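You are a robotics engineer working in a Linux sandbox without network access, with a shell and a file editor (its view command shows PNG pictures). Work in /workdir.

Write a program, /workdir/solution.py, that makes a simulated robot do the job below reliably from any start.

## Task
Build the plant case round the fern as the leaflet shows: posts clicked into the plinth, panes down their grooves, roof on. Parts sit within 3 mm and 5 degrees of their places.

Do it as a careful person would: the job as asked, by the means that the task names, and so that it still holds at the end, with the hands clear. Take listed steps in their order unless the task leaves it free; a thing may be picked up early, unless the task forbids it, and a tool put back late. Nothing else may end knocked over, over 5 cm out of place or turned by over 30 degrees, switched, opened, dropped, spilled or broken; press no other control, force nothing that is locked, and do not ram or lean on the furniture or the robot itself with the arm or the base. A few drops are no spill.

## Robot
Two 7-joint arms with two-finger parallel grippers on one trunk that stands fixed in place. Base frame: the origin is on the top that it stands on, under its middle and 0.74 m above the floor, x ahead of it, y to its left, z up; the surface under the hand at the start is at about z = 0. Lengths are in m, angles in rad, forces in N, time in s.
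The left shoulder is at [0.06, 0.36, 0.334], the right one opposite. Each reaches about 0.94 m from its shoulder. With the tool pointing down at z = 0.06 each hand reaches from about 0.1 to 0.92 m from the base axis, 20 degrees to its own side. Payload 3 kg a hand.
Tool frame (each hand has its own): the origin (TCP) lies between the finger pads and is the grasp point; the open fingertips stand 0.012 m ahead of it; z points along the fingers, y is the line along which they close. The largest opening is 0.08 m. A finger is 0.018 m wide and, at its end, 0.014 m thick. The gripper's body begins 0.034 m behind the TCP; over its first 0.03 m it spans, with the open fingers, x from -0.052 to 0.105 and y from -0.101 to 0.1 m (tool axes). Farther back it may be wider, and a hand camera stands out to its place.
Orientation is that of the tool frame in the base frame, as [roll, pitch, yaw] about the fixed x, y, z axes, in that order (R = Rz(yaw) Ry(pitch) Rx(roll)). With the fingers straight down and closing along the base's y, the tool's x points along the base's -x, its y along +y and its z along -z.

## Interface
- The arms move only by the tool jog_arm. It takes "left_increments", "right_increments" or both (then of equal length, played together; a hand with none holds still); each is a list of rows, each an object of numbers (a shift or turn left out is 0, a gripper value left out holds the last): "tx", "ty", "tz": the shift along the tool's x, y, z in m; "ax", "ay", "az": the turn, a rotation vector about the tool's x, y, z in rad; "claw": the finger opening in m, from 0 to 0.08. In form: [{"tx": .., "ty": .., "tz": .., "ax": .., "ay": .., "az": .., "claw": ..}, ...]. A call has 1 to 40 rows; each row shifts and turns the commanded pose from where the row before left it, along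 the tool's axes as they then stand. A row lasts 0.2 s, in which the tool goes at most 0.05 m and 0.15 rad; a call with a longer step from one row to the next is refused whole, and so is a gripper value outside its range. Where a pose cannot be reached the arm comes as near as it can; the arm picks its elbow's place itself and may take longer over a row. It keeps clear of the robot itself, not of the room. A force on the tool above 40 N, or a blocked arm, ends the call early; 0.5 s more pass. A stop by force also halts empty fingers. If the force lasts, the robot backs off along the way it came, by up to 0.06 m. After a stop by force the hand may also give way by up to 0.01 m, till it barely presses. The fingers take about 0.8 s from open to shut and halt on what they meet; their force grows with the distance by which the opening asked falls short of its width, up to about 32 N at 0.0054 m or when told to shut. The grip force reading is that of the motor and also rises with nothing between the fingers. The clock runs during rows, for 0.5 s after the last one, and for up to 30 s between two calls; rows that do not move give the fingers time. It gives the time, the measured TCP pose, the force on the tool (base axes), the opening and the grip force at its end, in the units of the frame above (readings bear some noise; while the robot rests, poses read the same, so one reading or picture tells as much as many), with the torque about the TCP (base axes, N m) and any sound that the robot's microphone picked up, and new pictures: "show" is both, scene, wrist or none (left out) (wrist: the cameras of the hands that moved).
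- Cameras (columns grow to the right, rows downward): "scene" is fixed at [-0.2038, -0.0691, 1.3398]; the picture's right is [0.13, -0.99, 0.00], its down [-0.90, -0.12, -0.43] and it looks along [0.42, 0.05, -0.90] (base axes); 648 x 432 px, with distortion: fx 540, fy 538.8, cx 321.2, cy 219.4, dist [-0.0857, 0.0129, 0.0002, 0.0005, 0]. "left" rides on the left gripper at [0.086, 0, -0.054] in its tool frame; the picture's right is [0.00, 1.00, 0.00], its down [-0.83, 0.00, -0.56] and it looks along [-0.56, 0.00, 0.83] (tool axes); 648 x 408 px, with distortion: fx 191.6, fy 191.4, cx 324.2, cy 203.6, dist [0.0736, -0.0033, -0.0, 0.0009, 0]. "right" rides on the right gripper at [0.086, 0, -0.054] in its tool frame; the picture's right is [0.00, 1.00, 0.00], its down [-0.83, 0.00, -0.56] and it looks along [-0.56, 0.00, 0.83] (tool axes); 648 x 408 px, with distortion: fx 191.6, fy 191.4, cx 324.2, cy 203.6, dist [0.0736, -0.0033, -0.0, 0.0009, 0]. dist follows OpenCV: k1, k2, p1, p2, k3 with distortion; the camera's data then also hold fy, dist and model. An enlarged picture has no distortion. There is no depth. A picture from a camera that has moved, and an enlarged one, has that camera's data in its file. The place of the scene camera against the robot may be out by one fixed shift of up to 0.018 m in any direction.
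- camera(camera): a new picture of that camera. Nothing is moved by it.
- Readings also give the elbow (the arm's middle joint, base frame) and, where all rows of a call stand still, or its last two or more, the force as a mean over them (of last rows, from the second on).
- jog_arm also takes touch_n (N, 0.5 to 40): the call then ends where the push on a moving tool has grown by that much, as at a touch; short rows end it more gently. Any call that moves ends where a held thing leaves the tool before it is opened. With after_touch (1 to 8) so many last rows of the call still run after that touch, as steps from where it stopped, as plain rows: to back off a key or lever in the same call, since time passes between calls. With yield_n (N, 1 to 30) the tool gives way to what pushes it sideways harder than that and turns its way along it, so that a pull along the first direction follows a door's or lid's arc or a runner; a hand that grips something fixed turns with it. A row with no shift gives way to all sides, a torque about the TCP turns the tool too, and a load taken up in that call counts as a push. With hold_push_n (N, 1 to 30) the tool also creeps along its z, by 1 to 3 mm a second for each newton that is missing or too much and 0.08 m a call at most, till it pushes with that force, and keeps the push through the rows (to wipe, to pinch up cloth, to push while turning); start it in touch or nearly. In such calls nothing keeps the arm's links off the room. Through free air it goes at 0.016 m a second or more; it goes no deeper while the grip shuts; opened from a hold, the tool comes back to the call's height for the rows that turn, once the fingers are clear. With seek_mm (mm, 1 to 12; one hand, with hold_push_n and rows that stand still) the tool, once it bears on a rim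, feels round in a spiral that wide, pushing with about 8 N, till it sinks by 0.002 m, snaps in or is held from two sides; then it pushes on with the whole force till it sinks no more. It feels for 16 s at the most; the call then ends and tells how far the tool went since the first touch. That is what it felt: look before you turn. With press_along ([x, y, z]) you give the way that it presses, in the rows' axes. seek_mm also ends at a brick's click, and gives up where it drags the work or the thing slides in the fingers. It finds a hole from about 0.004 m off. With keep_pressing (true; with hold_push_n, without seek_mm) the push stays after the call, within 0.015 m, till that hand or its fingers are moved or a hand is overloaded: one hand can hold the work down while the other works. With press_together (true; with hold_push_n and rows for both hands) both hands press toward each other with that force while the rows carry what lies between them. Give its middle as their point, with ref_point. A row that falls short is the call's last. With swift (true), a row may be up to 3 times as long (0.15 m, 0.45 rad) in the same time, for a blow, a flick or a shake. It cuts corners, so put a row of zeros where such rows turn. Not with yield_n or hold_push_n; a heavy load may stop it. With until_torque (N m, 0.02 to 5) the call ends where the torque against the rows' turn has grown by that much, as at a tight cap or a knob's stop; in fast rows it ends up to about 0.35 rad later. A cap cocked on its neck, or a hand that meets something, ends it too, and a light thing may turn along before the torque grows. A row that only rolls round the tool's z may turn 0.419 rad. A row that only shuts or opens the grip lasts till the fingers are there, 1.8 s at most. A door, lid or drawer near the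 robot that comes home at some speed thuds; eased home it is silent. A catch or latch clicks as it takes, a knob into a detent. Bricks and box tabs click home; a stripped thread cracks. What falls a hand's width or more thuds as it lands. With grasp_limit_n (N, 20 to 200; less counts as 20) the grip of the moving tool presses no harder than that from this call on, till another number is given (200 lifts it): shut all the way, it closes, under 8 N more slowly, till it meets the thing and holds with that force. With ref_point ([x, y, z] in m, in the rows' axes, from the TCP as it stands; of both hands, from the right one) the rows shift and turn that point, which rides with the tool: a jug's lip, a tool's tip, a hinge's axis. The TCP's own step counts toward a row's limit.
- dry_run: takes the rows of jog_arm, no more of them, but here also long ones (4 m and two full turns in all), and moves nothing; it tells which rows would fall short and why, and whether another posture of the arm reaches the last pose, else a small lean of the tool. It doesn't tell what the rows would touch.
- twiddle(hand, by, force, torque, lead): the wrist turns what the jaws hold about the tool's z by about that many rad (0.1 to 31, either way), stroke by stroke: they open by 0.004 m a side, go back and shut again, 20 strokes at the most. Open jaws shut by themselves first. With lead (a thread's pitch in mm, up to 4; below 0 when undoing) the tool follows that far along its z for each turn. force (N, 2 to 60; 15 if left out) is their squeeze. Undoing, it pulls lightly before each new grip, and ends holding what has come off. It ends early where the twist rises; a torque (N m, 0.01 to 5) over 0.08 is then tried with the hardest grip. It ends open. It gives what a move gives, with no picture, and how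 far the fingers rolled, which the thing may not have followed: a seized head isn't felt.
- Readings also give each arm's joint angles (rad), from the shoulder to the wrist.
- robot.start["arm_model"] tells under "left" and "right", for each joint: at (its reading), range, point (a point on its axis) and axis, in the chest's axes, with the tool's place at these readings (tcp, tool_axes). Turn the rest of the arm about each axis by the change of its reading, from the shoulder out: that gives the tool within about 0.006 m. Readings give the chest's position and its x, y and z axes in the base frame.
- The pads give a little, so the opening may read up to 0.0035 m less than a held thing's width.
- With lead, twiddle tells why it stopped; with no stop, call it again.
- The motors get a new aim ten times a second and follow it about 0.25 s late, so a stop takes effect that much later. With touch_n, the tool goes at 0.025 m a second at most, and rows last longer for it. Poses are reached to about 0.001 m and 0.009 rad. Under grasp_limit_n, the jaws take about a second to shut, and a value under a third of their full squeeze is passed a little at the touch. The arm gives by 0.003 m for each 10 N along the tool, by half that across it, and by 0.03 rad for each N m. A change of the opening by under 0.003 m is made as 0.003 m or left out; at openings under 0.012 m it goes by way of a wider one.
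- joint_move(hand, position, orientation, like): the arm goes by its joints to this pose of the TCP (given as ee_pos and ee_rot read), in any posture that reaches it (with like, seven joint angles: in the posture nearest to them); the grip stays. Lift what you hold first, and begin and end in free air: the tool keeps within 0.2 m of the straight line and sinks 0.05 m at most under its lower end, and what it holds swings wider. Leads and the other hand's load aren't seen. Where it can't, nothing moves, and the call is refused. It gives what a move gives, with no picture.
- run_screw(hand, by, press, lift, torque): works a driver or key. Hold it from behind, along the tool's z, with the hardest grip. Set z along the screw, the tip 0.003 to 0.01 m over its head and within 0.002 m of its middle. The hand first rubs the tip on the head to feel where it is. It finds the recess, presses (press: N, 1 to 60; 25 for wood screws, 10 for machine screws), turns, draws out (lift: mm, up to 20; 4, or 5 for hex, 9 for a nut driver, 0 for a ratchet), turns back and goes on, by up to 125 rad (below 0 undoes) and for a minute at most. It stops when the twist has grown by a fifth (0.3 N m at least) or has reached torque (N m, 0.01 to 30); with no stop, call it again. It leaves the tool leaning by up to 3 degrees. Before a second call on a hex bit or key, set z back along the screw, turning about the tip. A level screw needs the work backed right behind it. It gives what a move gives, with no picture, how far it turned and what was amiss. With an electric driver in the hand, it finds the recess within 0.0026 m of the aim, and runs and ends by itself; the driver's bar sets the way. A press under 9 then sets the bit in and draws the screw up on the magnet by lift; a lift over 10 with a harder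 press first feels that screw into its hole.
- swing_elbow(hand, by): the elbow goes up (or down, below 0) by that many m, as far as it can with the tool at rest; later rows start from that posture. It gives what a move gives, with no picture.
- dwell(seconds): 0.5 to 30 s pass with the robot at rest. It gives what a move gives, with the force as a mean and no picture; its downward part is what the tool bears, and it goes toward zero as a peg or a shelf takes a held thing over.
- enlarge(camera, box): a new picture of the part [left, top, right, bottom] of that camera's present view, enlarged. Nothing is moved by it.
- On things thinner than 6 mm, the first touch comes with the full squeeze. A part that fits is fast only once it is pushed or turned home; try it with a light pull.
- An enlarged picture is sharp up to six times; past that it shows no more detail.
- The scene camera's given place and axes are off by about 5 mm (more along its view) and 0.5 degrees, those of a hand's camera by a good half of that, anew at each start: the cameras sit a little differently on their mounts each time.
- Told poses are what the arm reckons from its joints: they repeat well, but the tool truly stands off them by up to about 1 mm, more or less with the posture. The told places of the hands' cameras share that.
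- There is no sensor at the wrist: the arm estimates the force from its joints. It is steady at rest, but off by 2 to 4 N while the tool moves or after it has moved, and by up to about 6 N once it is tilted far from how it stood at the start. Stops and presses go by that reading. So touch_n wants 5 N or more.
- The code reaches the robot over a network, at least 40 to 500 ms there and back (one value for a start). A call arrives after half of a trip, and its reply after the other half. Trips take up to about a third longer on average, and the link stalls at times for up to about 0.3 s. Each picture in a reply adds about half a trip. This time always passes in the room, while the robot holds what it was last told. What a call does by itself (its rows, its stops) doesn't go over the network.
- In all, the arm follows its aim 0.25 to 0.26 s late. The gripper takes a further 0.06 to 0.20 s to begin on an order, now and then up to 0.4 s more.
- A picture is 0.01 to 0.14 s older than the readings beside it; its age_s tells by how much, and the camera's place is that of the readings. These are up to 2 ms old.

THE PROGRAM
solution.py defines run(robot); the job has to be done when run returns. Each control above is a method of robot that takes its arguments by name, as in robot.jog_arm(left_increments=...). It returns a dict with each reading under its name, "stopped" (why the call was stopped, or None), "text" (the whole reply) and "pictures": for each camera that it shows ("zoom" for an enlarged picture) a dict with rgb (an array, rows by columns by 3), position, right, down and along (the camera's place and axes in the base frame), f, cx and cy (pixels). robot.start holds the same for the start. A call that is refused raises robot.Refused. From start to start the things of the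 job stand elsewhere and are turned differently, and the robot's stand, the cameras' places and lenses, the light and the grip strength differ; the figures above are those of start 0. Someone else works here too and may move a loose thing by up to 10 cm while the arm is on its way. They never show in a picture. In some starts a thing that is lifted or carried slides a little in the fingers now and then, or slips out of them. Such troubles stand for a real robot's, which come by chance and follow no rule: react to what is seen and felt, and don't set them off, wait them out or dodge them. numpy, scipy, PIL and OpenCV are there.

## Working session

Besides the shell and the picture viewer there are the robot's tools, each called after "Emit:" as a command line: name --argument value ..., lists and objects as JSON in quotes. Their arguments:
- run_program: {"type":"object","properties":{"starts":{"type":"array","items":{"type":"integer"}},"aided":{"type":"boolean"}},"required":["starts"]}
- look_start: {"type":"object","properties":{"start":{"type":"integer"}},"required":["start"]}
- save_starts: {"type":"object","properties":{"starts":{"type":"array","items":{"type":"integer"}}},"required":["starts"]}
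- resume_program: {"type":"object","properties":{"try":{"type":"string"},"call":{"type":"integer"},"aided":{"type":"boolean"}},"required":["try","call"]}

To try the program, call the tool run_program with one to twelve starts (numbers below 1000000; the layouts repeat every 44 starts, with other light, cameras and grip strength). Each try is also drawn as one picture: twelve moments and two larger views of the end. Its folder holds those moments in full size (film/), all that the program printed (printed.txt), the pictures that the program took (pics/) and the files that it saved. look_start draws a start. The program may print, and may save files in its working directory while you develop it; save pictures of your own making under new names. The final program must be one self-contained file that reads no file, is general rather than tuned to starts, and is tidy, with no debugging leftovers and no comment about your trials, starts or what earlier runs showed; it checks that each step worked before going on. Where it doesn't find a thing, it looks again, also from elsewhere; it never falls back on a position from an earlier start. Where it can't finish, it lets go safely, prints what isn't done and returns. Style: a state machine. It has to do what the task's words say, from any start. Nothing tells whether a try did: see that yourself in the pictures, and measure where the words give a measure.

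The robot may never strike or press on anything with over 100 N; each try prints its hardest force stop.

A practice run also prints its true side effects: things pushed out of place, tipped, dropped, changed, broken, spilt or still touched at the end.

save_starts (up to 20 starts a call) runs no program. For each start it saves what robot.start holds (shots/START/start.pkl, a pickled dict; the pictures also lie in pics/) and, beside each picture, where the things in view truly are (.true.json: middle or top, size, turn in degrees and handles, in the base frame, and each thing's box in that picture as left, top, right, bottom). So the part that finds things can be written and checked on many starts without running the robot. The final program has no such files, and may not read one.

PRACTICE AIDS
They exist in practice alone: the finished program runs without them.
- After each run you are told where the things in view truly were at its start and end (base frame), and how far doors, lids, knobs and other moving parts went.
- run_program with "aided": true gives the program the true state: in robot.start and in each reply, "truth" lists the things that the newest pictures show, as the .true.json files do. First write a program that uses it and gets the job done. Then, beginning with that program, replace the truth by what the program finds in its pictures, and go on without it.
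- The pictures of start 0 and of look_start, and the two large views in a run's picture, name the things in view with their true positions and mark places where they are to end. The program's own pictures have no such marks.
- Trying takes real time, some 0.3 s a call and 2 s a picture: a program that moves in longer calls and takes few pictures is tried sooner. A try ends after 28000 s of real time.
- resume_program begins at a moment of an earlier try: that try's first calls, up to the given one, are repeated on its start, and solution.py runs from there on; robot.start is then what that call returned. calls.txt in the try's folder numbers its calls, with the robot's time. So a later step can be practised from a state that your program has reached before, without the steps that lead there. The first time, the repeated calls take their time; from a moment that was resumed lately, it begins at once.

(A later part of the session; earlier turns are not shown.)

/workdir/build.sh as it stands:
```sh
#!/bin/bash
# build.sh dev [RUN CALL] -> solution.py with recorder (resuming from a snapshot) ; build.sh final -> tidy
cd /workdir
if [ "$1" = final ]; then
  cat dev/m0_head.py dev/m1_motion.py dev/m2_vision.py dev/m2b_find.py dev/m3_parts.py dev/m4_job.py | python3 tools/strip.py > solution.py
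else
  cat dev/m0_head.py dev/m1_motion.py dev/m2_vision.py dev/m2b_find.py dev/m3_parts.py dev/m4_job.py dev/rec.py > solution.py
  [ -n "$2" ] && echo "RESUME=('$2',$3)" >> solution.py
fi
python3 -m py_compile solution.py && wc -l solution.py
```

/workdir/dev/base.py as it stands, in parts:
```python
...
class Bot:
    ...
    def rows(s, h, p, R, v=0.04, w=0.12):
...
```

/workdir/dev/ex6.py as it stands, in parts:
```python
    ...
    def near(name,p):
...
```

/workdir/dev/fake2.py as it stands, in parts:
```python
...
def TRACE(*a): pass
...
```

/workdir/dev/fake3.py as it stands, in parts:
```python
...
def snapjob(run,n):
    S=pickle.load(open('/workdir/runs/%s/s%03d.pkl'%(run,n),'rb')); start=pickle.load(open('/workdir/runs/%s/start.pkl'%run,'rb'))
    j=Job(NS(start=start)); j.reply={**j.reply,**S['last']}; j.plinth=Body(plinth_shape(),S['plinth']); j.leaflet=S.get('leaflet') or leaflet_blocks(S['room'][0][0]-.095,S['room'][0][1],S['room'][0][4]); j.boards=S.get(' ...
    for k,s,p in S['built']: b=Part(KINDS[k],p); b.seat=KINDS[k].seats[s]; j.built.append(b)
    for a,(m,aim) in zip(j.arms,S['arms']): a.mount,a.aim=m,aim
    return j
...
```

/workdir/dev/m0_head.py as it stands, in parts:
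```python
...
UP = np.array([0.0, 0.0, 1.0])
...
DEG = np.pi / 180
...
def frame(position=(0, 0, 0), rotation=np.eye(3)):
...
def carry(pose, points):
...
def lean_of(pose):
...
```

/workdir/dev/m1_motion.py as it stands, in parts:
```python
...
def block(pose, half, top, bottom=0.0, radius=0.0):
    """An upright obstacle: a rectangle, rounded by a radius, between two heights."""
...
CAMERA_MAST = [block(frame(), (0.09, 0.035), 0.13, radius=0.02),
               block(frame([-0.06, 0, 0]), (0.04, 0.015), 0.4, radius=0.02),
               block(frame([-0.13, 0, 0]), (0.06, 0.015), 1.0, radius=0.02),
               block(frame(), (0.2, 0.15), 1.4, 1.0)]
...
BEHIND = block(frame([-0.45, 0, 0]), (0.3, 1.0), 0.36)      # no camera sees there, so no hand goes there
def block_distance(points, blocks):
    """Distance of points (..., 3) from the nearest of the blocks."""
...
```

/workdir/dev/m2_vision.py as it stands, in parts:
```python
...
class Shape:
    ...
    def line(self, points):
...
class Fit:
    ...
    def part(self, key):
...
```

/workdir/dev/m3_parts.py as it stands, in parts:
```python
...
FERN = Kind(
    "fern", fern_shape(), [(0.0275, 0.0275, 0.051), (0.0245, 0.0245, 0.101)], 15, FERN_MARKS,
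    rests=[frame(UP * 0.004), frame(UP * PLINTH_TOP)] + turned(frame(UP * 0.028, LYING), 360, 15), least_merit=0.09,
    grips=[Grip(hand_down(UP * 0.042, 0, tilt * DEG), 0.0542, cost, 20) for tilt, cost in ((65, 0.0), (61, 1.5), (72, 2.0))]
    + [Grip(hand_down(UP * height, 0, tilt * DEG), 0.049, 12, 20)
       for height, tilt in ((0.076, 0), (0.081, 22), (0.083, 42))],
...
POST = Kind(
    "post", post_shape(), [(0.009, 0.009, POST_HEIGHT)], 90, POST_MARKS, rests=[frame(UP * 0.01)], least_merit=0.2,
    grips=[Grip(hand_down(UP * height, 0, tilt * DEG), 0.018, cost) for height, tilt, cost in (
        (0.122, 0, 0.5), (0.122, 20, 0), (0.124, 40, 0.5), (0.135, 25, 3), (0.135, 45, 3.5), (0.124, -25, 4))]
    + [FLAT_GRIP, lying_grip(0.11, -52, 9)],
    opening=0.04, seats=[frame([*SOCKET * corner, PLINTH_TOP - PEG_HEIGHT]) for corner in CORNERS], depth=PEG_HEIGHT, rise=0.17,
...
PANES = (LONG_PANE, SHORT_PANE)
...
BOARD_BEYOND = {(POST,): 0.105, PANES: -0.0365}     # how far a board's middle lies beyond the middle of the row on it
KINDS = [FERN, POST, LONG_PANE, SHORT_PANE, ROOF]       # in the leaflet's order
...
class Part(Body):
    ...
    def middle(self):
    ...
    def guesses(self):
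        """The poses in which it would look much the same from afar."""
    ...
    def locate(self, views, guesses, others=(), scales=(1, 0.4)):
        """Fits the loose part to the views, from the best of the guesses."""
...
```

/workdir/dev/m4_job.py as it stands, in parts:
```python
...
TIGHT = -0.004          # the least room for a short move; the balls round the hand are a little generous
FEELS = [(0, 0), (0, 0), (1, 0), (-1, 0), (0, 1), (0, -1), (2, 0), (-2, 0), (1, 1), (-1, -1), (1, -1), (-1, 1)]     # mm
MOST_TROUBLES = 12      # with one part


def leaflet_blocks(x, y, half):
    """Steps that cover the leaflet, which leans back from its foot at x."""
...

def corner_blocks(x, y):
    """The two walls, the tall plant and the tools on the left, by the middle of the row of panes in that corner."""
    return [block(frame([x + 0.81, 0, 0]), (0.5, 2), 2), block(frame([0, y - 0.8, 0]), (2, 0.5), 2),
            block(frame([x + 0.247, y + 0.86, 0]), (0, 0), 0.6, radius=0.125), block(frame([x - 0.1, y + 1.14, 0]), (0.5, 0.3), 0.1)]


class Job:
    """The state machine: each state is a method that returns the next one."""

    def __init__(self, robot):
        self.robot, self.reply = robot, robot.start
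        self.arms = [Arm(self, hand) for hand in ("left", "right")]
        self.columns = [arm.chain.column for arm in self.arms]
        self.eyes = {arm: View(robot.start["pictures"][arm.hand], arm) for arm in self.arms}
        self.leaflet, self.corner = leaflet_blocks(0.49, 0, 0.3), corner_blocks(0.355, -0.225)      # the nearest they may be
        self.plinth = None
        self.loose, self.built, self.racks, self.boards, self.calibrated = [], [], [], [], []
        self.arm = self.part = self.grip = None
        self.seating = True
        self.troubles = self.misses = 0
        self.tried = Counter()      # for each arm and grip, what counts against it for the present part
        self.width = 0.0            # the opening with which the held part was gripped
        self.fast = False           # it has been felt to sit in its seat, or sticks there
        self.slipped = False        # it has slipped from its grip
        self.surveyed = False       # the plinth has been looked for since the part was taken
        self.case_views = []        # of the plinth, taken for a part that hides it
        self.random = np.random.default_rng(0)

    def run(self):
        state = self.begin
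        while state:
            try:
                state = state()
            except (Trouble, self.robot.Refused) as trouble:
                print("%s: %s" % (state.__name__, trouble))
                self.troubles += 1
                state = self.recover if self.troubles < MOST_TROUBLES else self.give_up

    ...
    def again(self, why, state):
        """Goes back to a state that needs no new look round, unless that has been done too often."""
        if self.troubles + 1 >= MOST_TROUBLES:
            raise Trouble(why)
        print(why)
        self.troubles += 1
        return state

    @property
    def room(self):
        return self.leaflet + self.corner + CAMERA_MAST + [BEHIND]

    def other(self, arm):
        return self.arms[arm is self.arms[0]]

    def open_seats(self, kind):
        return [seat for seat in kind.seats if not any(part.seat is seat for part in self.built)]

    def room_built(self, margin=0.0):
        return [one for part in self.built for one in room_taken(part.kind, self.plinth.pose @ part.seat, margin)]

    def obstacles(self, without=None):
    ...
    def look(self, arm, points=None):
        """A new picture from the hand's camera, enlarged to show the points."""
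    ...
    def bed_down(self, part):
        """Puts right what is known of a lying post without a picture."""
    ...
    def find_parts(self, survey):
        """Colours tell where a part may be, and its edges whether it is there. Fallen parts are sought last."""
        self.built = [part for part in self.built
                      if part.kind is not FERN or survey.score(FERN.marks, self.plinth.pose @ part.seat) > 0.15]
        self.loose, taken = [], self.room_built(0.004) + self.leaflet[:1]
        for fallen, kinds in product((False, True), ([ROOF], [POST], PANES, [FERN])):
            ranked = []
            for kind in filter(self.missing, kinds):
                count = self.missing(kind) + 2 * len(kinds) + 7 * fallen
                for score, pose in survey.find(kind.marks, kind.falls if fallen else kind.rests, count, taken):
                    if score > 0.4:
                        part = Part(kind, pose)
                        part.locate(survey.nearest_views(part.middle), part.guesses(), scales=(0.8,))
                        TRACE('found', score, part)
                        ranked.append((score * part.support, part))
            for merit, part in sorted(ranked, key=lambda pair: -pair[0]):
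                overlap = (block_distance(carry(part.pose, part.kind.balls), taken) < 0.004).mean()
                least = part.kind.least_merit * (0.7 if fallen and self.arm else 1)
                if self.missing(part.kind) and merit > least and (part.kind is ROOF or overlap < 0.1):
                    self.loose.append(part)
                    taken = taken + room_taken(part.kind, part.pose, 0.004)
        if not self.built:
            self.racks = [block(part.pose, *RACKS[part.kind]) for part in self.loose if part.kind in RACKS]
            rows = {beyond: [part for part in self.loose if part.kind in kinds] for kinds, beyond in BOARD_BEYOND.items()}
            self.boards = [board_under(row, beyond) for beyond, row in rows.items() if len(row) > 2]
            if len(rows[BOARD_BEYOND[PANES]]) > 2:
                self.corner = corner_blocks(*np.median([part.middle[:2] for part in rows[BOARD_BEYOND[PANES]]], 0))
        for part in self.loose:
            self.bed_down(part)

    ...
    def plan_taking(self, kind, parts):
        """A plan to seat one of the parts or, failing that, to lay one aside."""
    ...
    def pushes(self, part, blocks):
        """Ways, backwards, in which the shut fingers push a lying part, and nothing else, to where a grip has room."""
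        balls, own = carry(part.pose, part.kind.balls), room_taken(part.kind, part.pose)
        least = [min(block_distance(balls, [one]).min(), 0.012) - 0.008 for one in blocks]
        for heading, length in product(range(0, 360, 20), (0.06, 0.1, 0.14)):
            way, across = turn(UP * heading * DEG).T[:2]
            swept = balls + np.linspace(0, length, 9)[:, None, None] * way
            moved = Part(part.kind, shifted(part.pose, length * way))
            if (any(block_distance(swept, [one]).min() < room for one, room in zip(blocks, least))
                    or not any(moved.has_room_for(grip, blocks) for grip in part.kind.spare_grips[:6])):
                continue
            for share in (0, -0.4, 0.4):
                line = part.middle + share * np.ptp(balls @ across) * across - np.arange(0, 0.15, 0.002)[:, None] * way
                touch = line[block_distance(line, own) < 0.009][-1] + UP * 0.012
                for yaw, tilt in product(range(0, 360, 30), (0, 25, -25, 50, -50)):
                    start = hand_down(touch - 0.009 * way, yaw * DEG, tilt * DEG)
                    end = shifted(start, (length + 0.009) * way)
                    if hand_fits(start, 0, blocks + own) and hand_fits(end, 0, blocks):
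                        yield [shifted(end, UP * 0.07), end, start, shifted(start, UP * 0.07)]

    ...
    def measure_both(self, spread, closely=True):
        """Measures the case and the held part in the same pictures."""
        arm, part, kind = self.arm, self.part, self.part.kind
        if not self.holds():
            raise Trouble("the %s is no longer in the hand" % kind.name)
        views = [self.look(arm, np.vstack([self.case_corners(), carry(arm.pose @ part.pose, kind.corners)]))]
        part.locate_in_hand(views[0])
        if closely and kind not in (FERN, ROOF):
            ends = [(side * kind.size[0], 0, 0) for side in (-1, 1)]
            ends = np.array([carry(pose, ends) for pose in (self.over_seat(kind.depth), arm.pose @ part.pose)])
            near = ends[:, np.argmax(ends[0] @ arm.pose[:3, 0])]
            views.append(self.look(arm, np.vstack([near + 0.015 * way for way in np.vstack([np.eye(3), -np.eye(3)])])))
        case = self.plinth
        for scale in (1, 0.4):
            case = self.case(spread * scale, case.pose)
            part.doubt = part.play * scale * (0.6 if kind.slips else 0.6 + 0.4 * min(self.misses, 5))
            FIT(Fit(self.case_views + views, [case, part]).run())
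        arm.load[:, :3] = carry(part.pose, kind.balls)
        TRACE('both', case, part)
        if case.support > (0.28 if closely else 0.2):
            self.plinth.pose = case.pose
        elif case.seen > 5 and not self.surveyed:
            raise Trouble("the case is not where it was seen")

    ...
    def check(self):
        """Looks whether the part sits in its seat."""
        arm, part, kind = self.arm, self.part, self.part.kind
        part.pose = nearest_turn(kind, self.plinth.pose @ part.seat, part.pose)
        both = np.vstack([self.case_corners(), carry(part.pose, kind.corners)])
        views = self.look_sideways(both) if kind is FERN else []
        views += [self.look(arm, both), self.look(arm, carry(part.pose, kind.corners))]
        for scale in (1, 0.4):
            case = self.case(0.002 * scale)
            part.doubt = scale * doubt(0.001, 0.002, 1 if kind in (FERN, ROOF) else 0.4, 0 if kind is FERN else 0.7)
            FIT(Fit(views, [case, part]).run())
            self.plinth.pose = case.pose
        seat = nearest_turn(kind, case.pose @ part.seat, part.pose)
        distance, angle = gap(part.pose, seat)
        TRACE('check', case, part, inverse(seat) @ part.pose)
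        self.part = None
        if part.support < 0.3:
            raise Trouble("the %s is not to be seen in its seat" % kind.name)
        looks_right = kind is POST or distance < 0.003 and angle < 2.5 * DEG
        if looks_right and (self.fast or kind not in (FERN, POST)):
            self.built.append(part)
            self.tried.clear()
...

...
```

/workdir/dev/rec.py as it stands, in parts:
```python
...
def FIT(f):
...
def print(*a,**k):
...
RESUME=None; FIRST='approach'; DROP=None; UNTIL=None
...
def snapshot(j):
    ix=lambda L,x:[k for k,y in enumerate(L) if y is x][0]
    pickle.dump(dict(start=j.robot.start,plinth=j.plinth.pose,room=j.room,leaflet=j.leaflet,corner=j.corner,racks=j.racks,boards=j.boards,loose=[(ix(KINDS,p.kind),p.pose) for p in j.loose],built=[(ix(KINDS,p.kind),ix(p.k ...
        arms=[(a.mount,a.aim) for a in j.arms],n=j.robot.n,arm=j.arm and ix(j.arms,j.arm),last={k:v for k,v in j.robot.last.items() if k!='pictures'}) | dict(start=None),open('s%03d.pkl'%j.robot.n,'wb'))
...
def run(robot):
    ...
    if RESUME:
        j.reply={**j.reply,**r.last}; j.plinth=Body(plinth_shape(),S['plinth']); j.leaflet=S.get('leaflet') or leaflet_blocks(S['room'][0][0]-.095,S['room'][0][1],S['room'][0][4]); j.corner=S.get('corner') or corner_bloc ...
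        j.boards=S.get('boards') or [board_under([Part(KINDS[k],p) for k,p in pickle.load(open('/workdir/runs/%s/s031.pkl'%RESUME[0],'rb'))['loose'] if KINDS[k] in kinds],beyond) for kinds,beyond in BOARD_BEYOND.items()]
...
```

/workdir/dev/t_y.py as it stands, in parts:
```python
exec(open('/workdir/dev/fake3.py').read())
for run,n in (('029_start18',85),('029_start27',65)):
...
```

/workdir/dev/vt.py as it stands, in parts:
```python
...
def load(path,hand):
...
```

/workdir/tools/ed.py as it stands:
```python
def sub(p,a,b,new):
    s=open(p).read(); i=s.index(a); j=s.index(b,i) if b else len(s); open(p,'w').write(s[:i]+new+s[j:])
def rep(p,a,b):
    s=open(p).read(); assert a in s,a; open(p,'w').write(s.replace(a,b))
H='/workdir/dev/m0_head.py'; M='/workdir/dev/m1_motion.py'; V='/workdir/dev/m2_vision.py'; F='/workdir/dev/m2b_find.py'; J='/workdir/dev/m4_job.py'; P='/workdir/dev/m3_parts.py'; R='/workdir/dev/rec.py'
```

```bash
cd /workdir && python3 tools/sup.py '037*' | grep post | cut -c1-150; cat > /tmp/e.py <<'EOF'
exec(open('/workdir/tools/ed.py').read())
rep(J,'''                touch = line[block_distance(line, own) < 0.009][-1] + UP * 0.012
''','''                near = line[block_distance(line, own) < 0.009]
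                touch = (near[-1] if len(near) else line[0]) + UP * 0.012
''')
sub(J,'''def corner_blocks(x, y):''','''class Job:''','''def corner_blocks(x, y):
    """The two walls and the tall plant, by the middle of the row of panes in that corner."""
    return [block(frame([x + 0.81, 0, 0]), (0.5, 2), 2), block(frame([0, y - 0.8, 0]), (2, 0.5), 2),
            block(frame([x + 0.247, y + 0.86, 0]), (0, 0), 0.6, radius=0.125)]


def tools_block(y):
    """The low things on the left, which begin at y."""
    return block(frame([0.28, y + 0.3, 0]), (0.55, 0.3), 0.1)


''')
rep(J,'''        self.leaflet, self.corner = leaflet_blocks(0.49, 0, 0.3), corner_blocks(0.355, -0.225)      # the nearest they may be
''','''        self.leaflet = leaflet_blocks(0.49, 0, 0.3)     # the nearest that it may be, till it is seen
        self.row = np.array([0.355, -0.225])            # the same for the middle of the row of panes
''')
rep(J,'''        return self.leaflet + self.corner + CAMERA_MAST + [BEHIND]
''','''        """What stands round the work. The hand may go among the tools only to fetch what has fallen there."""
        tools = max([self.row[1] + 0.84] + [part.origin[1, 3] + 0.2 for part in self.loose + [self.part] if part and part.fallen])
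        return self.leaflet + corner_blocks(*self.row) + [tools_block(tools), BEHIND] + CAMERA_MAST
''')
rep(J,"self.corner = corner_blocks(*np.median([part.middle[:2] for part in rows[BOARD_BEYOND[PANES]]], 0))","self.row = np.median([part.middle[:2] for part in rows[BOARD_BEYOND[PANES]]], 0)")
rep(P,'''    @property
    def may_lean(self):''','''    @property
    def fallen(self):
        return lean_of(self.origin) > 30 * DEG

    @property
    def may_lean(self):''')
rep(J,'''        arm.load[:, :3] = carry(part.pose, kind.balls)
        TRACE('both', case, part)
''','''        if kind is POST and part.support < 0.3 and self.misses % 12 < 8:        # then the grip is the better guide
            part.pose = part.taken
        arm.load[:, :3] = carry(part.pose, kind.balls)
        TRACE('both', case, part)
''')
rep(J,'''(2, 0), (-2, 0), (1, 1), (-1, -1), (1, -1), (-1, 1)]     # mm
''','''(2, 0), (-2, 0),
         (1, 1), (-1, -1), (1, -1), (-1, 1), (3, 0), (-3, 0)]       # mm, ahead and across
''')
rep(J,'''        views += [self.look(arm, both), self.look(arm, carry(part.pose, kind.corners))]
''','''        views += [self.look(arm, both), self.look(arm, carry(part.pose, kind.corners))]
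        if kind is FERN and not self.fast:
            part.locate(views, part.guesses())
''')
rep(J,'''        looks_right = kind is POST or distance < 0.003 and angle < 2.5 * DEG
        if looks_right and (self.fast or kind not in (FERN, POST)):
''','''        if self.fast if kind is POST else distance < 0.003 and angle < (4 if kind is FERN else 2.5) * DEG:
''')
rep(J,'''            except (Trouble, self.robot.Refused) as trouble:
                print("%s: %s" % (state.__name__, trouble))''','''            except (Trouble, self.robot.Refused, ValueError, IndexError) as trouble:        # the last two: a failed fit
                print("%s: %s" % (state.__name__, trouble))''')
rep(J,'''self.troubles < MOST_TROUBLES else self.give_up''','''self.troubles < MOST_TROUBLES else self.give_up if state != self.give_up else None''')
rep(J,'''                state = self.recover if self.troubles < MOST_TROUBLES else self.give_up if state != self.give_up else None''','''                if state == self.give_up:
                    return
                state = self.recover if self.troubles < MOST_TROUBLES else self.give_up''')
# dev hooks
rep(R,"leaflet=j.leaflet,corner=j.corner,","leaflet=j.leaflet,row=j.row,")
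rep(R,"j.corner=S.get('corner') or corner_blocks(*np.median([p[:2,3] for k,p in pickle.load(open('/workdir/runs/%s/s031.pkl'%RESUME[0],'rb'))['loose'] if KINDS[k] in PANES],0))","j.row=S['row'] if 'row' in S else np.array([S['corner'][0][0]-.81,S['corner'][1][1]+.8])")
rep('/workdir/dev/fake3.py',"j.corner=S.get('corner') or corner_blocks(*np.median([p[:2,3] for k,p in pickle.load(open('/workdir/runs/%s/s031.pkl'%run,'rb'))['loose'] if KINDS[k] in PANES],0))","j.row=S['row'] if 'row' in S else np.array([S['corner'][0][0]-.81,S['corner'][1][1]+.8])")
EOF
python3 /tmp/e.py && ./build.sh dev && grep -n "corner\b" dev/m4_job.py dev/fake2.py | grep -v "corner =\|corner +\|for corner\|corner)" ; ls runs/037_start156/s*.pkl | tail -3; cat > /tmp/t.py <<'EOF'
exec(open('/workdir/dev/fake3.py').read())
j=snapjob('037_start156',354); ps=[p for p in j.loose if p.kind is POST]
for p in ps: j.bed_down(p); print(p.middle,p.flat,p.lies)
pl=j.plan_taking(POST,ps); print(pl and (pl[0].hand,pl[3].cost,j.seating))
EOF
python3 /tmp/t.py
```

```text
('post', 'carry_over', np.False_) 47 [0.23 0.3  0.39 0.47 0.53 0.57] [(0.23, '037_start156:128', 1), (0.31, '037_start139:137', 1), (0.33, '037_start1
('post', 'carry_over', np.True_) 1 [0.3 0.3 0.3 0.3 0.3 0.3] [(0.3, '037_start156:229', 9)]
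('post', 'line_up', np.False_) 63 [0.24 0.26 0.27 0.47 0.55 0.62] [(0.24, '037_start156:132', 1), (0.26, '037_start156:144', 1), (0.27, '037_start156:
('post', 'line_up', np.True_) 12 [0.18 0.18 0.2  0.26 0.28 0.29] [(0.27, '037_start156:309', 5), (0.28, '037_start156:257', 8), (0.29, '037_start156:2
2095 solution.py
dev/m4_job.py:21:    """The two walls and the tall plant, by the middle of the row of panes in that corner."""
dev/m4_job.py:501:        """Presses the held pane down till the hand is this high. One that bears on a corner is rolled over that."""
dev/fake2.py:6:NM={'potted button fern':FERN,'corner post':POST,'hipped roof':ROOF,'long pane':LONG_PANE,'short pane':SHORT_PANE}
dev/fake2.py:18:    j.leaflet=leaflet_blocks(l[0]-.093,l[1],LEAFLET_HALF+.02); b=th['long pane']; j.corner=corner_blocks(max(t['centre'][0] for t in b)-.0825,b[0]['centre'][1])
runs/037_start156/s373.pkl
runs/037_start156/s394.pkl
runs/037_start156/start.pkl
[0.226 0.531 0.012] True True
('left', np.float64(8.741447438772473), False)
```

```bash
cd /workdir && sed -i 's/j.corner=corner_blocks(max(t\[.centre.\]\[0\] for t in b)-.0825,b\[0\]\[.centre.\]\[1\])/j.row=np.array([max(t["centre"][0] for t in b)-.0825,b[0]["centre"][1]])/' dev/fake2.py; ./build.sh final && awk 'length>130 {print FILENAME":"NR": "length}' solution.py; python3 - <<'EOF'
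import re,ast,collections
s=open('/workdir/solution.py').read(); t=ast.parse(s)
names=[n.name for n in ast.walk(t) if isinstance(n,(ast.FunctionDef,ast.ClassDef))]+[x.id for n in t.body if isinstance(n,ast.Assign) for tg in n.targets for x in ast.walk(tg) if isinstance(x,ast.Name)]+[a.name for n in t.body if isinstance(n,(ast.Import,ast.ImportFrom)) for a in n.names]
print([n for n in names if len(re.findall(r'\b%s\b'%n,s))<2])
print([a for a in set(re.findall(r'self\.(\w+)',s)) if len(re.findall(r'\.%s\b'%a,s))<2 and 'def '+a not in s])
print(re.findall(r'.*(?:open\(|pickle|truth|TRACE|FIT\().*',s))
EOF
mkdir -p bak/038 && cp dev/m*.py dev/rec.py bak/038/ && cp solution.py bak/038/final.py
```

```text
1979 solution.py
solution.py:1060: 131
solution.py:1398: 132
['numpy']
[]
[]
```

Emit:
run_program --starts '[1000,1001,1002,1003,1004,1005,1006,1007,1008,1009,1010,1011]' --aided false

```text
start 1000: the program ran to its end; ended at 606 s after 366 calls; force stops 0; side effects: none; picture: runs/038_start1000/film.png
truly, at the start (base frame, m): slate plinth middle [0.3, 0.015, 0.015], turned -55.0 degrees; potted button fern middle [0.148, -0.224, 0.051], turned 60.0 degrees; long pane middle [0.488, -0.275, 0.075], turned -90.0 degrees; short pane middle [0.323, -0.275, 0.075], turned -90.0 degrees; short pane middle [0.378, -0.275, 0.075], turned -90.0 degrees; long pane middle [0.433, -0.275, 0.075], turned -90.0 degrees; hipped roof middle [0.427, 0.357, 0.047], turned -89.0 degrees; corner post middle [0.238, 0.437, 0.087], turned -88.0 degrees; corner post middle [0.241, 0.367, 0.087], turned -88.0 degrees; corner post middle [0.243, 0.297, 0.087], turned -88.0 degrees; corner post middle [0.245, 0.227, 0.087], turned -88.0 degrees; potted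 snake plant middle [0.653, 0.585, 0.289], turned 90.0 degrees; case leaflet middle [0.643, 0.055, 0.133], turned -91.0 degrees; left case parts board middle [0.347, 0.336, 0.014], turned -88.0 degrees; yellow cloth middle [0.448, 0.648, 0.025], its own corners [[0.516, 0.712, 0.001], [0.461, 0.628, 0.001], [0.366, 0.516, 0.001], [0.409, 0.741, 0.004]], 25% lying open
truly, at the end (base frame, m): slate plinth middle [0.3, 0.015, 0.015], turned -55.0 degrees; potted button fern middle [0.299, 0.014, 0.073], turned 51.0 degrees; long pane middle [0.25, -0.02, 0.088], turned -55.0 degrees; short pane middle [0.345, -0.051, 0.088], turned -145.0 degrees; short pane middle [0.254, 0.08, 0.088], turned 35.0 degrees; long pane middle [0.349, 0.049, 0.088], turned -55.0 degrees; hipped roof middle [0.3, 0.014, 0.188], turned -55.0 degrees; corner post middle [0.303, 0.115, 0.082], turned -145.0 degrees; corner post middle [0.205, 0.046, 0.082], turned -145.0 degrees; corner post middle [0.296, -0.085, 0.082], turned 125.0 degrees; corner post middle [0.395, -0.017, 0.082], turned -55.0 degrees
the short pane has shifted in the fingers
the short pane has shifted in the fingers
the short pane has shifted in the fingers
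the short pane has shifted in the fingers
the case is built

start 1001: the program ran to its end; ended at 627 s after 339 calls; force stops 0; side effects: none; picture: runs/038_start1001/film.png
truly, at the start (base frame, m): slate plinth middle [0.323, -0.084, 0.015], turned 65.0 degrees; potted button fern middle [0.128, -0.126, 0.027], turned -82.0 degrees; long pane middle [0.489, -0.375, 0.075], turned -90.0 degrees; short pane middle [0.324, -0.375, 0.075], turned -90.0 degrees; short pane middle [0.379, -0.375, 0.075], turned -90.0 degrees; long pane middle [0.434, -0.375, 0.075], turned -90.0 degrees; hipped roof middle [0.39, 0.239, 0.047], turned 47.0 degrees; corner post middle [0.246, 0.342, 0.087], turned -89.0 degrees; corner post middle [0.247, 0.272, 0.087], turned -89.0 degrees; corner post middle [0.249, 0.202, 0.087], turned -89.0 degrees; corner post middle [0.251, 0.132, 0.087], turned -89.0 degrees; right case parts board middle [0.37, -0.375, 0.019], turned -90.0 degrees; case leaflet middle [0.646, -0.082, 0.133], turned -91.0 degrees; potted snake plant middle [0.652, 0.485, 0.289], turned 90.0 degrees
truly, at the end (base frame, m): slate plinth middle [0.323, -0.084, 0.015], turned 65.0 degrees; potted button fern middle [0.323, -0.084, 0.073], turned -96.0 degrees; long pane middle [0.378, -0.11, 0.088], turned 65.0 degrees; short pane middle [0.289, -0.157, 0.088], turned -25.0 degrees; short pane middle [0.358, -0.012, 0.088], turned -25.0 degrees; long pane middle [0.27, -0.058, 0.088], turned -116.0 degrees; hipped roof middle [0.324, -0.084, 0.188], turned 64.0 degrees; corner post middle [0.235, -0.131, 0.082], turned 65.0 degrees; corner post middle [0.304, 0.014, 0.082], turned 155.0 degrees; corner post middle [0.412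, -0.038, 0.082], turned -25.0 degrees; corner post middle [0.343, -0.182, 0.082], turned -115.0 degrees
the fern is laid aside for a new grip
the case is built

start 1002: the program ran to its end; ended at 542 s after 312 calls; force stops 0; side effects: none; picture: runs/038_start1002/film.png
truly, at the start (base frame, m): slate plinth middle [0.398, 0.037, 0.015], turned 4.0 degrees; potted button fern middle [0.147, -0.174, 0.051], turned 7.0 degrees; long pane middle [0.488, -0.275, 0.075], turned -90.0 degrees; short pane middle [0.323, -0.275, 0.075], turned -90.0 degrees; short pane middle [0.378, -0.275, 0.075], turned -90.0 degrees; long pane middle [0.433, -0.275, 0.075], turned -90.0 degrees; hipped roof middle [0.397, 0.361, 0.047], turned 142.0 degrees; corner post middle [0.256, 0.441, 0.087], turned -91.0 degrees; corner post middle [0.254, 0.371, 0.087], turned -91.0 degrees; corner post middle [0.252, 0.301, 0.087], turned -91.0 degrees; corner post middle [0.25, 0.231, 0.087], turned -91.0 degrees; left case parts board middle [0.358, 0.333, 0.014], turned -91.0 degrees; case leaflet middle [0.642, 0.037, 0.133], turned -90.0 degrees; potted snake plant middle [0.653, 0.585, 0.289], turned 90.0 degrees; right case parts board middle [0.37, -0.275, 0.019], turned -90.0 degrees; yellow cloth middle [0.448, 0.648, 0.025], its own corners [[0.516, 0.712, 0.001], [0.461, 0.628, 0.001], [0.366, 0.516, 0.001], [0.409, 0.741, 0.004]], 25% lying open
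truly, at the end (base frame, m): slate plinth middle [0.399, 0.037, 0.015], turned 4.0 degrees; potted button fern middle [0.4, 0.036, 0.073], turned 57.0 degrees; long pane middle [0.394, 0.096, 0.088], turned 4.0 degrees; short pane middle [0.479, 0.042, 0.088], turned -86.0 degrees; short pane middle [0.319, 0.031, 0.088], turned -86.0 degrees; long pane middle [0.404, -0.023, 0.088], turned 4.0 degrees; hipped roof middle [0.399, 0.037, 0.188], turned -176.0 degrees; corner post middle [0.315, 0.091, 0.082], turned -85.0 degrees; corner post middle [0.323, -0.028, 0.082], turned -86.0 degrees; corner post middle [0.483, -0.017, 0.082], turned -176.0 degrees; corner post middle [0.474, 0.103, 0.082], turned -86.0 degrees
the case is built

start 1003: the program ran to its end; ended at 630 s after 331 calls; force stops 0; side effects: none; picture: runs/038_start1003/film.png
truly, at the start (base frame, m): slate plinth middle [0.289, 0.076, 0.015], turned 153.0 degrees; potted button fern middle [0.268, -0.181, 0.06], turned -23.0 degrees; long pane middle [0.488, -0.225, 0.075], turned -90.0 degrees; short pane middle [0.323, -0.225, 0.075], turned -90.0 degrees; short pane middle [0.378, -0.225, 0.075], turned -90.0 degrees; long pane middle [0.433, -0.225, 0.075], turned -90.0 degrees; hipped roof middle [0.479, 0.44, 0.047], turned -165.0 degrees; corner post middle [0.239, 0.491, 0.087], turned -90.0 degrees; corner post middle [0.238, 0.421, 0.087], turned -90.0 degrees; corner post middle [0.238, 0.351, 0.087], turned -90.0 degrees; corner post middle [0.237, 0.281, 0.087], turned -90.0 degrees; case leaflet middle [0.64, 0.08, 0.133], turned -90.0 degrees; right case parts board middle [0.37, -0.225, 0.019], turned -90.0 degrees; left case parts board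 middle [0.343, 0.386, 0.014], turned -90.0 degrees; potted snake plant middle [0.653, 0.635, 0.289], turned 90.0 degrees; yellow cloth middle [0.448, 0.698, 0.025], its own corners [[0.516, 0.762, 0.001], [0.461, 0.678, 0.001], [0.366, 0.566, 0.001], [0.409, 0.791, 0.004]], 25% lying open
truly, at the end (base frame, m): slate plinth middle [0.289, 0.076, 0.015], turned 153.0 degrees; potted button fern middle [0.288, 0.075, 0.073], turned -124.0 degrees; long pane middle [0.261, 0.023, 0.088], turned -27.0 degrees; short pane middle [0.36, 0.039, 0.088], turned -118.0 degrees; short pane middle [0.219, 0.113, 0.088], turned -117.0 degrees; long pane middle [0.316, 0.129, 0.088], turned -27.0 degrees; hipped roof middle [0.29, 0.075, 0.188], turned 153.0 degrees; corner post middle [0.333, -0.014, 0.082], turned 152.0 degrees; corner post middle [0.388, 0.093, 0.082], turned -27.0 degrees; corner post middle [0.19, 0.059, 0.082], turned -117.0 degrees; corner post middle [0.245, 0.166, 0.082], turned -117.0 degrees
the case is built

start 1004: the program ran to its end; ended at 519 s after 307 calls; force stops 0; side effects: none; picture: runs/038_start1004/film.png
truly, at the start (base frame, m): slate plinth middle [0.376, 0.066, 0.015], turned 10.0 degrees; potted button fern middle [0.248, -0.166, 0.06], turned 117.0 degrees; long pane middle [0.489, -0.275, 0.075], turned -90.0 degrees; short pane middle [0.324, -0.275, 0.075], turned -90.0 degrees; short pane middle [0.379, -0.275, 0.075], turned -90.0 degrees; long pane middle [0.434, -0.275, 0.075], turned -90.0 degrees; hipped roof middle [0.472, 0.372, 0.047], turned -48.0 degrees; corner post middle [0.265, 0.44, 0.087], turned -90.0 degrees; corner post middle [0.265, 0.37, 0.087], turned -90.0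 degrees; corner post middle [0.265, 0.3, 0.087], turned -90.0 degrees; corner post middle [0.265, 0.23, 0.087], turned -90.0 degrees; case leaflet middle [0.64, 0.03, 0.133], turned -90.0 degrees; left case parts board middle [0.37, 0.335, 0.014], turned -90.0 degrees; potted snake plant middle [0.652, 0.585, 0.289], turned 90.0 degrees; right case parts board middle [0.37, -0.275, 0.019], turned -90.0 degrees; yellow cloth middle [0.447, 0.648, 0.025], its own corners [[0.515, 0.713, 0.001], [0.461, 0.628, 0.001], [0.366, 0.516, 0.001], [0.409, 0.741, 0.004]], 25% lying open
truly, at the end (base frame, m): slate plinth middle [0.376, 0.065, 0.015], turned 10.0 degrees; potted button fern middle [0.376, 0.064, 0.073], turned 142.0 degrees; long pane middle [0.366, 0.125, 0.088], turned 10.0 degrees; short pane middle [0.455, 0.079, 0.088], turned -81.0 degrees; short pane middle [0.298, 0.052, 0.088], turned -80.0 degrees; long pane middle [0.385, 0.007, 0.088], turned 10.0 degrees; hipped roof middle [0.376, 0.065, 0.188], turned -170.0 degrees; corner post middle [0.465, 0.02, 0.082], turned -170.0 degrees; corner post middle [0.307, -0.007, 0.082], turned 9.0 degrees; corner post middle [0.287, 0.111, 0.082], turned -171.0 degrees; corner post middle [0.445, 0.138, 0.082], turned -171.0 degrees
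the case is built

start 1005: the program ran to its end; ended at 535 s after 363 calls; force stops 0; side effects: none; picture: runs/038_start1005/film.png
truly, at the start (base frame, m): slate plinth middle [0.397, 0.018, 0.015], turned 12.0 degrees; long pane middle [0.489, -0.325, 0.075], turned -90.0 degrees; short pane middle [0.324, -0.325, 0.075], turned -90.0 degrees; short pane middle [0.379, -0.325, 0.075], turned -90.0 degrees; long pane middle [0.434, -0.325, 0.075], turned -90.0 degrees; hipped roof middle [0.452, 0.303, 0.047], turned 175.0 degrees; corner post middle [0.263, 0.402, 0.087], turned -91.0 degrees; corner post middle [0.262, 0.332, 0.087], turned -91.0 degrees; corner post middle [0.26, 0.262, 0.087], turned -91.0 degrees; corner post middle [0.259, 0.192, 0.087], turned -91.0 degrees; case leaflet middle [0.641, -0.006, 0.133], turned -90.0 degrees; left case parts board middle [0.366, 0.295, 0.014], turned -91.0 degrees; right case parts board middle [0.37, -0.325, 0.019], turned -90.0 degrees; potted snake plant middle [0.652, 0.535, 0.289], turned 90.0 degrees
truly, at the end (base frame, m): slate plinth middle [0.397, 0.018, 0.015], turned 12.0 degrees; potted button fern middle [0.397, 0.018, 0.073], turned 132.0 degrees; long pane middle [0.385, 0.076, 0.088], turned 12.0 degrees; short pane middle [0.475, 0.034, 0.088], turned -78.0 degrees; short pane middle [0.32, 0.001, 0.088], turned -78.0 degrees; long pane middle [0.41, -0.041, 0.088], turned 12.0 degrees; hipped roof middle [0.397, 0.018, 0.188], turned -168.0 degrees; corner post middle [0.306, 0.06, 0.082], turned -78.0 degrees; corner post middle [0.331, -0.057, 0.082], turned -78.0 degrees; corner post middle [0.463, 0.093, 0.082], turned 102.0 degrees; corner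 post middle [0.488, -0.024, 0.082], turned -168.0 degrees
the case is built

start 1006: the program ran to its end; ended at 563 s after 324 calls; force stops 0; side effects: none; picture: runs/038_start1006/film.png
truly, at the start (base frame, m): slate plinth middle [0.274, -0.071, 0.015], turned 115.0 degrees; potted button fern middle [0.212, -0.306, 0.06], turned 126.0 degrees; long pane middle [0.439, -0.375, 0.075], turned -90.0 degrees; short pane middle [0.274, -0.375, 0.075], turned -90.0 degrees; short pane middle [0.329, -0.375, 0.075], turned -90.0 degrees; long pane middle [0.384, -0.375, 0.075], turned -90.0 degrees; hipped roof middle [0.458, 0.265, 0.047], turned -170.0 degrees; corner post middle [0.199, 0.348, 0.087], turned -91.0 degrees; corner post middle [0.198, 0.278, 0.087], turned -91.0 degrees; corner post middle [0.198, 0.208, 0.087], turned -91.0 degrees; corner post middle [0.197, 0.138, 0.087], turned -91.0 degrees; case leaflet middle [0.593, -0.094, 0.133], turned -90.0 degrees; potted snake plant middle [0.602, 0.485, 0.289], turned 90.0 degrees; left case parts board middle [0.303, 0.242, 0.014], turned -91.0 degrees; right case parts board middle [0.32, -0.375, 0.019], turned -90.0 degrees
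truly, at the end (base frame, m): slate plinth middle [0.273, -0.071, 0.015], turned 115.0 degrees; potted button fern middle [0.272, -0.071, 0.073], turned 91.0 degrees; long pane middle [0.327, -0.046, 0.088], turned -65.0 degrees; short pane middle [0.238, 0.001, 0.088], turned 25.0 degrees; short pane middle [0.307, -0.143, 0.088], turned -155.0 degrees; long pane middle [0.219, -0.097, 0.088], turned -65.0 degrees; hipped roof middle [0.274, -0.071, 0.188], turned 115.0 degrees; corner post middle [0.253, -0.169, 0.082], turned 25.0 degrees; corner post middle [0.185, -0.025, 0.082], turned -64.0 degrees; corner post middle [0.362, -0.118, 0.082], turned 115.0 degrees; corner post middle [0.293, 0.027, 0.082], turned -155.0 degrees
the case is built

start 1007: the program ran to its end; ended at 690 s after 387 calls; force stops 0; side effects: none; picture: runs/038_start1007/film.png
truly, at the start (base frame, m): slate plinth middle [0.264, -0.016, 0.015], turned 103.0 degrees; potted button fern middle [0.067, -0.17, 0.051], turned -45.0 degrees; long pane middle [0.438, -0.325, 0.075], turned -90.0 degrees; short pane middle [0.273, -0.325, 0.075], turned -90.0 degrees; short pane middle [0.328, -0.325, 0.075], turned -90.0 degrees; long pane middle [0.383, -0.325, 0.075], turned -90.0 degrees; hipped roof middle [0.326, 0.255, 0.047], turned 97.0 degrees; corner post middle [0.201, 0.383, 0.087], turned -87.0 degrees; corner post middle [0.205, 0.313, 0.087], turned -87.0 degrees; corner post middle [0.209, 0.244, 0.087], turned -87.0 degrees; corner post middle [0.213, 0.174, 0.087], turned -87.0 degrees; case leaflet middle [0.59, -0.02, 0.133], turned -90.0 degrees; potted snake plant middle [0.603, 0.535, 0.289], turned 90.0 degrees; left case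 parts board middle [0.311, 0.284, 0.014], turned -87.0 degrees; right case parts board middle [0.32, -0.325, 0.019], turned -90.0 degrees
truly, at the end (base frame, m): slate plinth middle [0.265, -0.017, 0.015], turned 104.0 degrees; potted button fern middle [0.265, -0.018, 0.073], turned 28.0 degrees; long pane middle [0.324, -0.002, 0.088], turned -76.0 degrees; short pane middle [0.284, -0.095, 0.088], turned 14.0 degrees; short pane middle [0.247, 0.061, 0.088], turned 14.0 degrees; long pane middle [0.207, -0.031, 0.088], turned -77.0 degrees; hipped roof middle [0.265, -0.017, 0.188], turned 103.0 degrees; corner post middle [0.225, -0.109, 0.082], turned -166.0 degrees; corner post middle [0.188, 0.047, 0.082], turned 13.0 degrees; corner post middle [0.342, -0.081, 0.082], turned -166.0 degrees; corner post middle [0.305, 0.075, 0.082], turned -76.0 degrees
the long pane has shifted in the fingers
the case is built

start 1008: the program ran to its end; ended at 643 s after 337 calls; force stops 0; side effects: none; picture: runs/038_start1008/film.png
truly, at the start (base frame, m): slate plinth middle [0.34, 0.027, 0.015], turned 170.0 degrees; potted button fern middle [0.152, -0.196, 0.051], turned 119.0 degrees; long pane middle [0.488, -0.275, 0.075], turned -90.0 degrees; short pane middle [0.323, -0.275, 0.075], turned -90.0 degrees; short pane middle [0.378, -0.275, 0.075], turned -90.0 degrees; long pane middle [0.433, -0.275, 0.075], turned -90.0 degrees; hipped roof middle [0.382, 0.348, 0.047], turned -15.0 degrees; corner post middle [0.246, 0.457, 0.087], turned -90.0 degrees; corner post middle [0.246, 0.387, 0.087], turned -90.0 degrees; corner post middle [0.247, 0.317, 0.087], turned -90.0 degrees; corner post middle [0.247, 0.247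, 0.087], turned -90.0 degrees; left case parts board middle [0.351, 0.353, 0.014], turned -90.0 degrees; case leaflet middle [0.64, 0.03, 0.133], turned -90.0 degrees; potted snake plant middle [0.653, 0.585, 0.289], turned 90.0 degrees; yellow cloth middle [0.448, 0.648, 0.025], its own corners [[0.516, 0.712, 0.001], [0.461, 0.628, 0.001], [0.366, 0.516, 0.001], [0.409, 0.741, 0.004]], 25% lying open
truly, at the end (base frame, m): slate plinth middle [0.34, 0.027, 0.015], turned 170.0 degrees; potted button fern middle [0.34, 0.025, 0.073], turned 125.0 degrees; long pane middle [0.35, 0.086, 0.088], turned -9.0 degrees; short pane middle [0.419, 0.014, 0.088], turned -100.0 degrees; short pane middle [0.261, 0.04, 0.088], turned -100.0 degrees; long pane middle [0.329, -0.032, 0.088], turned -10.0 degrees; hipped roof middle [0.34, 0.027, 0.188], turned -10.0 degrees; corner post middle [0.271, 0.1, 0.082], turned -100.0 degrees; corner post middle [0.251, -0.018, 0.082], turned -100.0 degrees; corner post middle [0.408, -0.046, 0.082], turned 171.0 degrees; corner post middle [0.429, 0.072, 0.082], turned 170.0 degrees
the case is built

start 1009: the program ran to its end; ended at 531 s after 329 calls; force stops 0; side effects: none; picture: runs/038_start1009/film.png
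truly, at the start (base frame, m): slate plinth middle [0.383, -0.048, 0.015], turned 163.0 degrees; potted button fern middle [0.224, -0.339, 0.06], turned 113.0 degrees; long pane middle [0.488, -0.375, 0.075], turned -90.0 degrees; short pane middle [0.323, -0.375, 0.075], turned -90.0 degrees; short pane middle [0.378, -0.375, 0.075], turned -90.0 degrees; long pane middle [0.433, -0.375, 0.075], turned -90.0 degrees; hipped roof middle [0.438, 0.291, 0.047], turned -75.0 degrees; corner post middle [0.254, 0.356, 0.087], turned -92.0 degrees; corner post middle [0.252, 0.286, 0.087], turned -92.0 degrees; corner post middle [0.249, 0.216, 0.087], turned -92.0 degrees; corner post middle [0.247, 0.146, 0.087], turned -92.0 degrees; case leaflet middle [0.64, -0.07, 0.133], turned -90.0 degrees; left case parts board middle [0.355, 0.247, 0.014], turned -92.0 degrees; potted snake plant middle [0.653, 0.485, 0.289], turned 90.0 degrees; right case parts board middle [0.37, -0.375, 0.019], turned -90.0 degrees
truly, at the end (base frame, m): slate plinth middle [0.383, -0.048, 0.015], turned 163.0 degrees; potted button fern middle [0.384, -0.048, 0.073], turned 156.0 degrees; long pane middle [0.4, 0.009, 0.088], turned -17.0 degrees; short pane middle [0.459, -0.072, 0.088], turned -107.0 degrees; short pane middle [0.307, -0.025, 0.088], turned -107.0 degrees; long pane middle [0.365, -0.106, 0.088], turned -17.0 degrees; hipped roof middle [0.383, -0.048, 0.188], turned 163.0 degrees; corner post middle [0.477, -0.015, 0.082], turned -17.0 degrees; corner post middle [0.324, 0.033, 0.082], turned 73.0 degrees; corner post middle [0.289, -0.082, 0.082], turned -17.0 degrees; corner post middle [0.442, -0.129, 0.082], turned -107.0 degrees
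the case is built

start 1010: the program ran to its end; ended at 521 s after 310 calls; force stops 0; side effects: none; picture: runs/038_start1010/film.png
truly, at the start (base frame, m): slate plinth middle [0.329, -0.017, 0.015], turned 83.0 degrees; potted button fern middle [0.102, -0.216, 0.051], turned -135.0 degrees; long pane middle [0.489, -0.325, 0.075], turned -90.0 degrees; short pane middle [0.324, -0.325, 0.075], turned -90.0 degrees; short pane middle [0.379, -0.325, 0.075], turned -90.0 degrees; long pane middle [0.434, -0.325, 0.075], turned -90.0 degrees; hipped roof middle [0.392, 0.339, 0.047], turned -148.0 degrees; corner post middle [0.251, 0.384, 0.087], turned -90.0 degrees; corner post middle [0.251, 0.314, 0.087], turned -90.0 degrees; corner post middle [0.25, 0.244, 0.087], turned -90.0 degrees; corner post middle [0.249, 0.174, 0.087], turned -90.0 degrees; case leaflet middle [0.643, -0.021, 0.133], turned -89.0 degrees; left case parts board middle [0.355, 0.279, 0.014], turned -90.0 degrees; right case parts board middle [0.37, -0.325, 0.019], turned -90.0 degrees; potted snake plant middle [0.652, 0.535, 0.289], turned 90.0 degrees
truly, at the end (base frame, m): slate plinth middle [0.329, -0.017, 0.015], turned 83.0 degrees; potted button fern middle [0.327, -0.017, 0.073], turned -127.0 degrees; long pane middle [0.269, -0.009, 0.088], turned -97.0 degrees; short pane middle [0.319, -0.097, 0.088], turned -7.0 degrees; short pane middle [0.339, 0.062, 0.088], turned -7.0 degrees; long pane middle [0.389, -0.025, 0.088], turned -97.0 degrees; hipped roof middle [0.33, -0.017, 0.188], turned -97.0 degrees; corner post middle [0.279, 0.07, 0.082], turned 173.0 degrees; corner post middle [0.259, -0.089, 0.082], turned 83.0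 degrees; corner post middle [0.398, 0.055, 0.082], turned -97.0 degrees; corner post middle [0.378, -0.104, 0.082], turned -7.0 degrees
the case is built

start 1011: the program ran to its end; ended at 577 s after 369 calls; force stops 0; side effects: none; picture: runs/038_start1011/film.png
truly, at the start (base frame, m): slate plinth middle [0.316, -0.065, 0.015], turned 161.0 degrees; potted button fern middle [0.12, -0.234, 0.027], turned 95.0 degrees; long pane middle [0.488, -0.375, 0.075], turned -90.0 degrees; short pane middle [0.323, -0.375, 0.075], turned -90.0 degrees; short pane middle [0.378, -0.375, 0.075], turned -90.0 degrees; long pane middle [0.433, -0.375, 0.075], turned -90.0 degrees; hipped roof middle [0.391, 0.33, 0.047], turned -5.0 degrees; corner post middle [0.248, 0.348, 0.087], turned -91.0 degrees; corner post middle [0.247, 0.278, 0.087], turned -91.0 degrees; corner post middle [0.246, 0.208, 0.087], turned -91.0 degrees; corner post middle [0.245, 0.138, 0.087], turned -91.0 degrees; case leaflet middle [0.641, 0.025, 0.133], turned -89.0 degrees; right case parts board middle [0.37, -0.375, 0.019], turned -90.0 degrees; left case parts board middle [0.352, 0.242, 0.014], turned -91.0 degrees; potted snake plant middle [0.653, 0.485, 0.289], turned 90.0 degrees
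truly, at the end (base frame, m): slate plinth middle [0.316, -0.065, 0.015], turned 161.0 degrees; potted button fern middle [0.316, -0.064, 0.073], turned 135.0 degrees; long pane middle [0.337, -0.008, 0.088], turned -19.0 degrees; short pane middle [0.391, -0.09, 0.088], turned -109.0 degrees; short pane middle [0.24, -0.039, 0.088], turned -109.0 degrees; long pane middle [0.297, -0.121, 0.088], turned -19.0 degrees; hipped roof middle [0.316, -0.065, 0.188], turned -19.0 degrees; corner post middle [0.26, 0.018, 0.082], turned -19.0 degrees; corner post middle [0.412, -0.035, 0.082], turned 71.0 degrees; corner post middle [0.221, -0.095, 0.082], turned -19.0 degrees; corner post middle [0.372, -0.148, 0.082], turned -109.0 degrees
the fern is laid aside for a new grip
the case is built
```

```bash
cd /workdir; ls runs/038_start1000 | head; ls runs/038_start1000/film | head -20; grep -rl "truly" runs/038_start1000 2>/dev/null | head
```

```text
calls.txt
film
film.png
pics
printed.txt
solution.py
00_0s.png
01_33s.png
02_61s.png
03_92s.png
04_117s.png
05_152s.png
06_204s.png
07_256s.png
08_318s.png
09_394s.png
10_491s.png
11_606s.png
runs/038_start1000/solution.py
```

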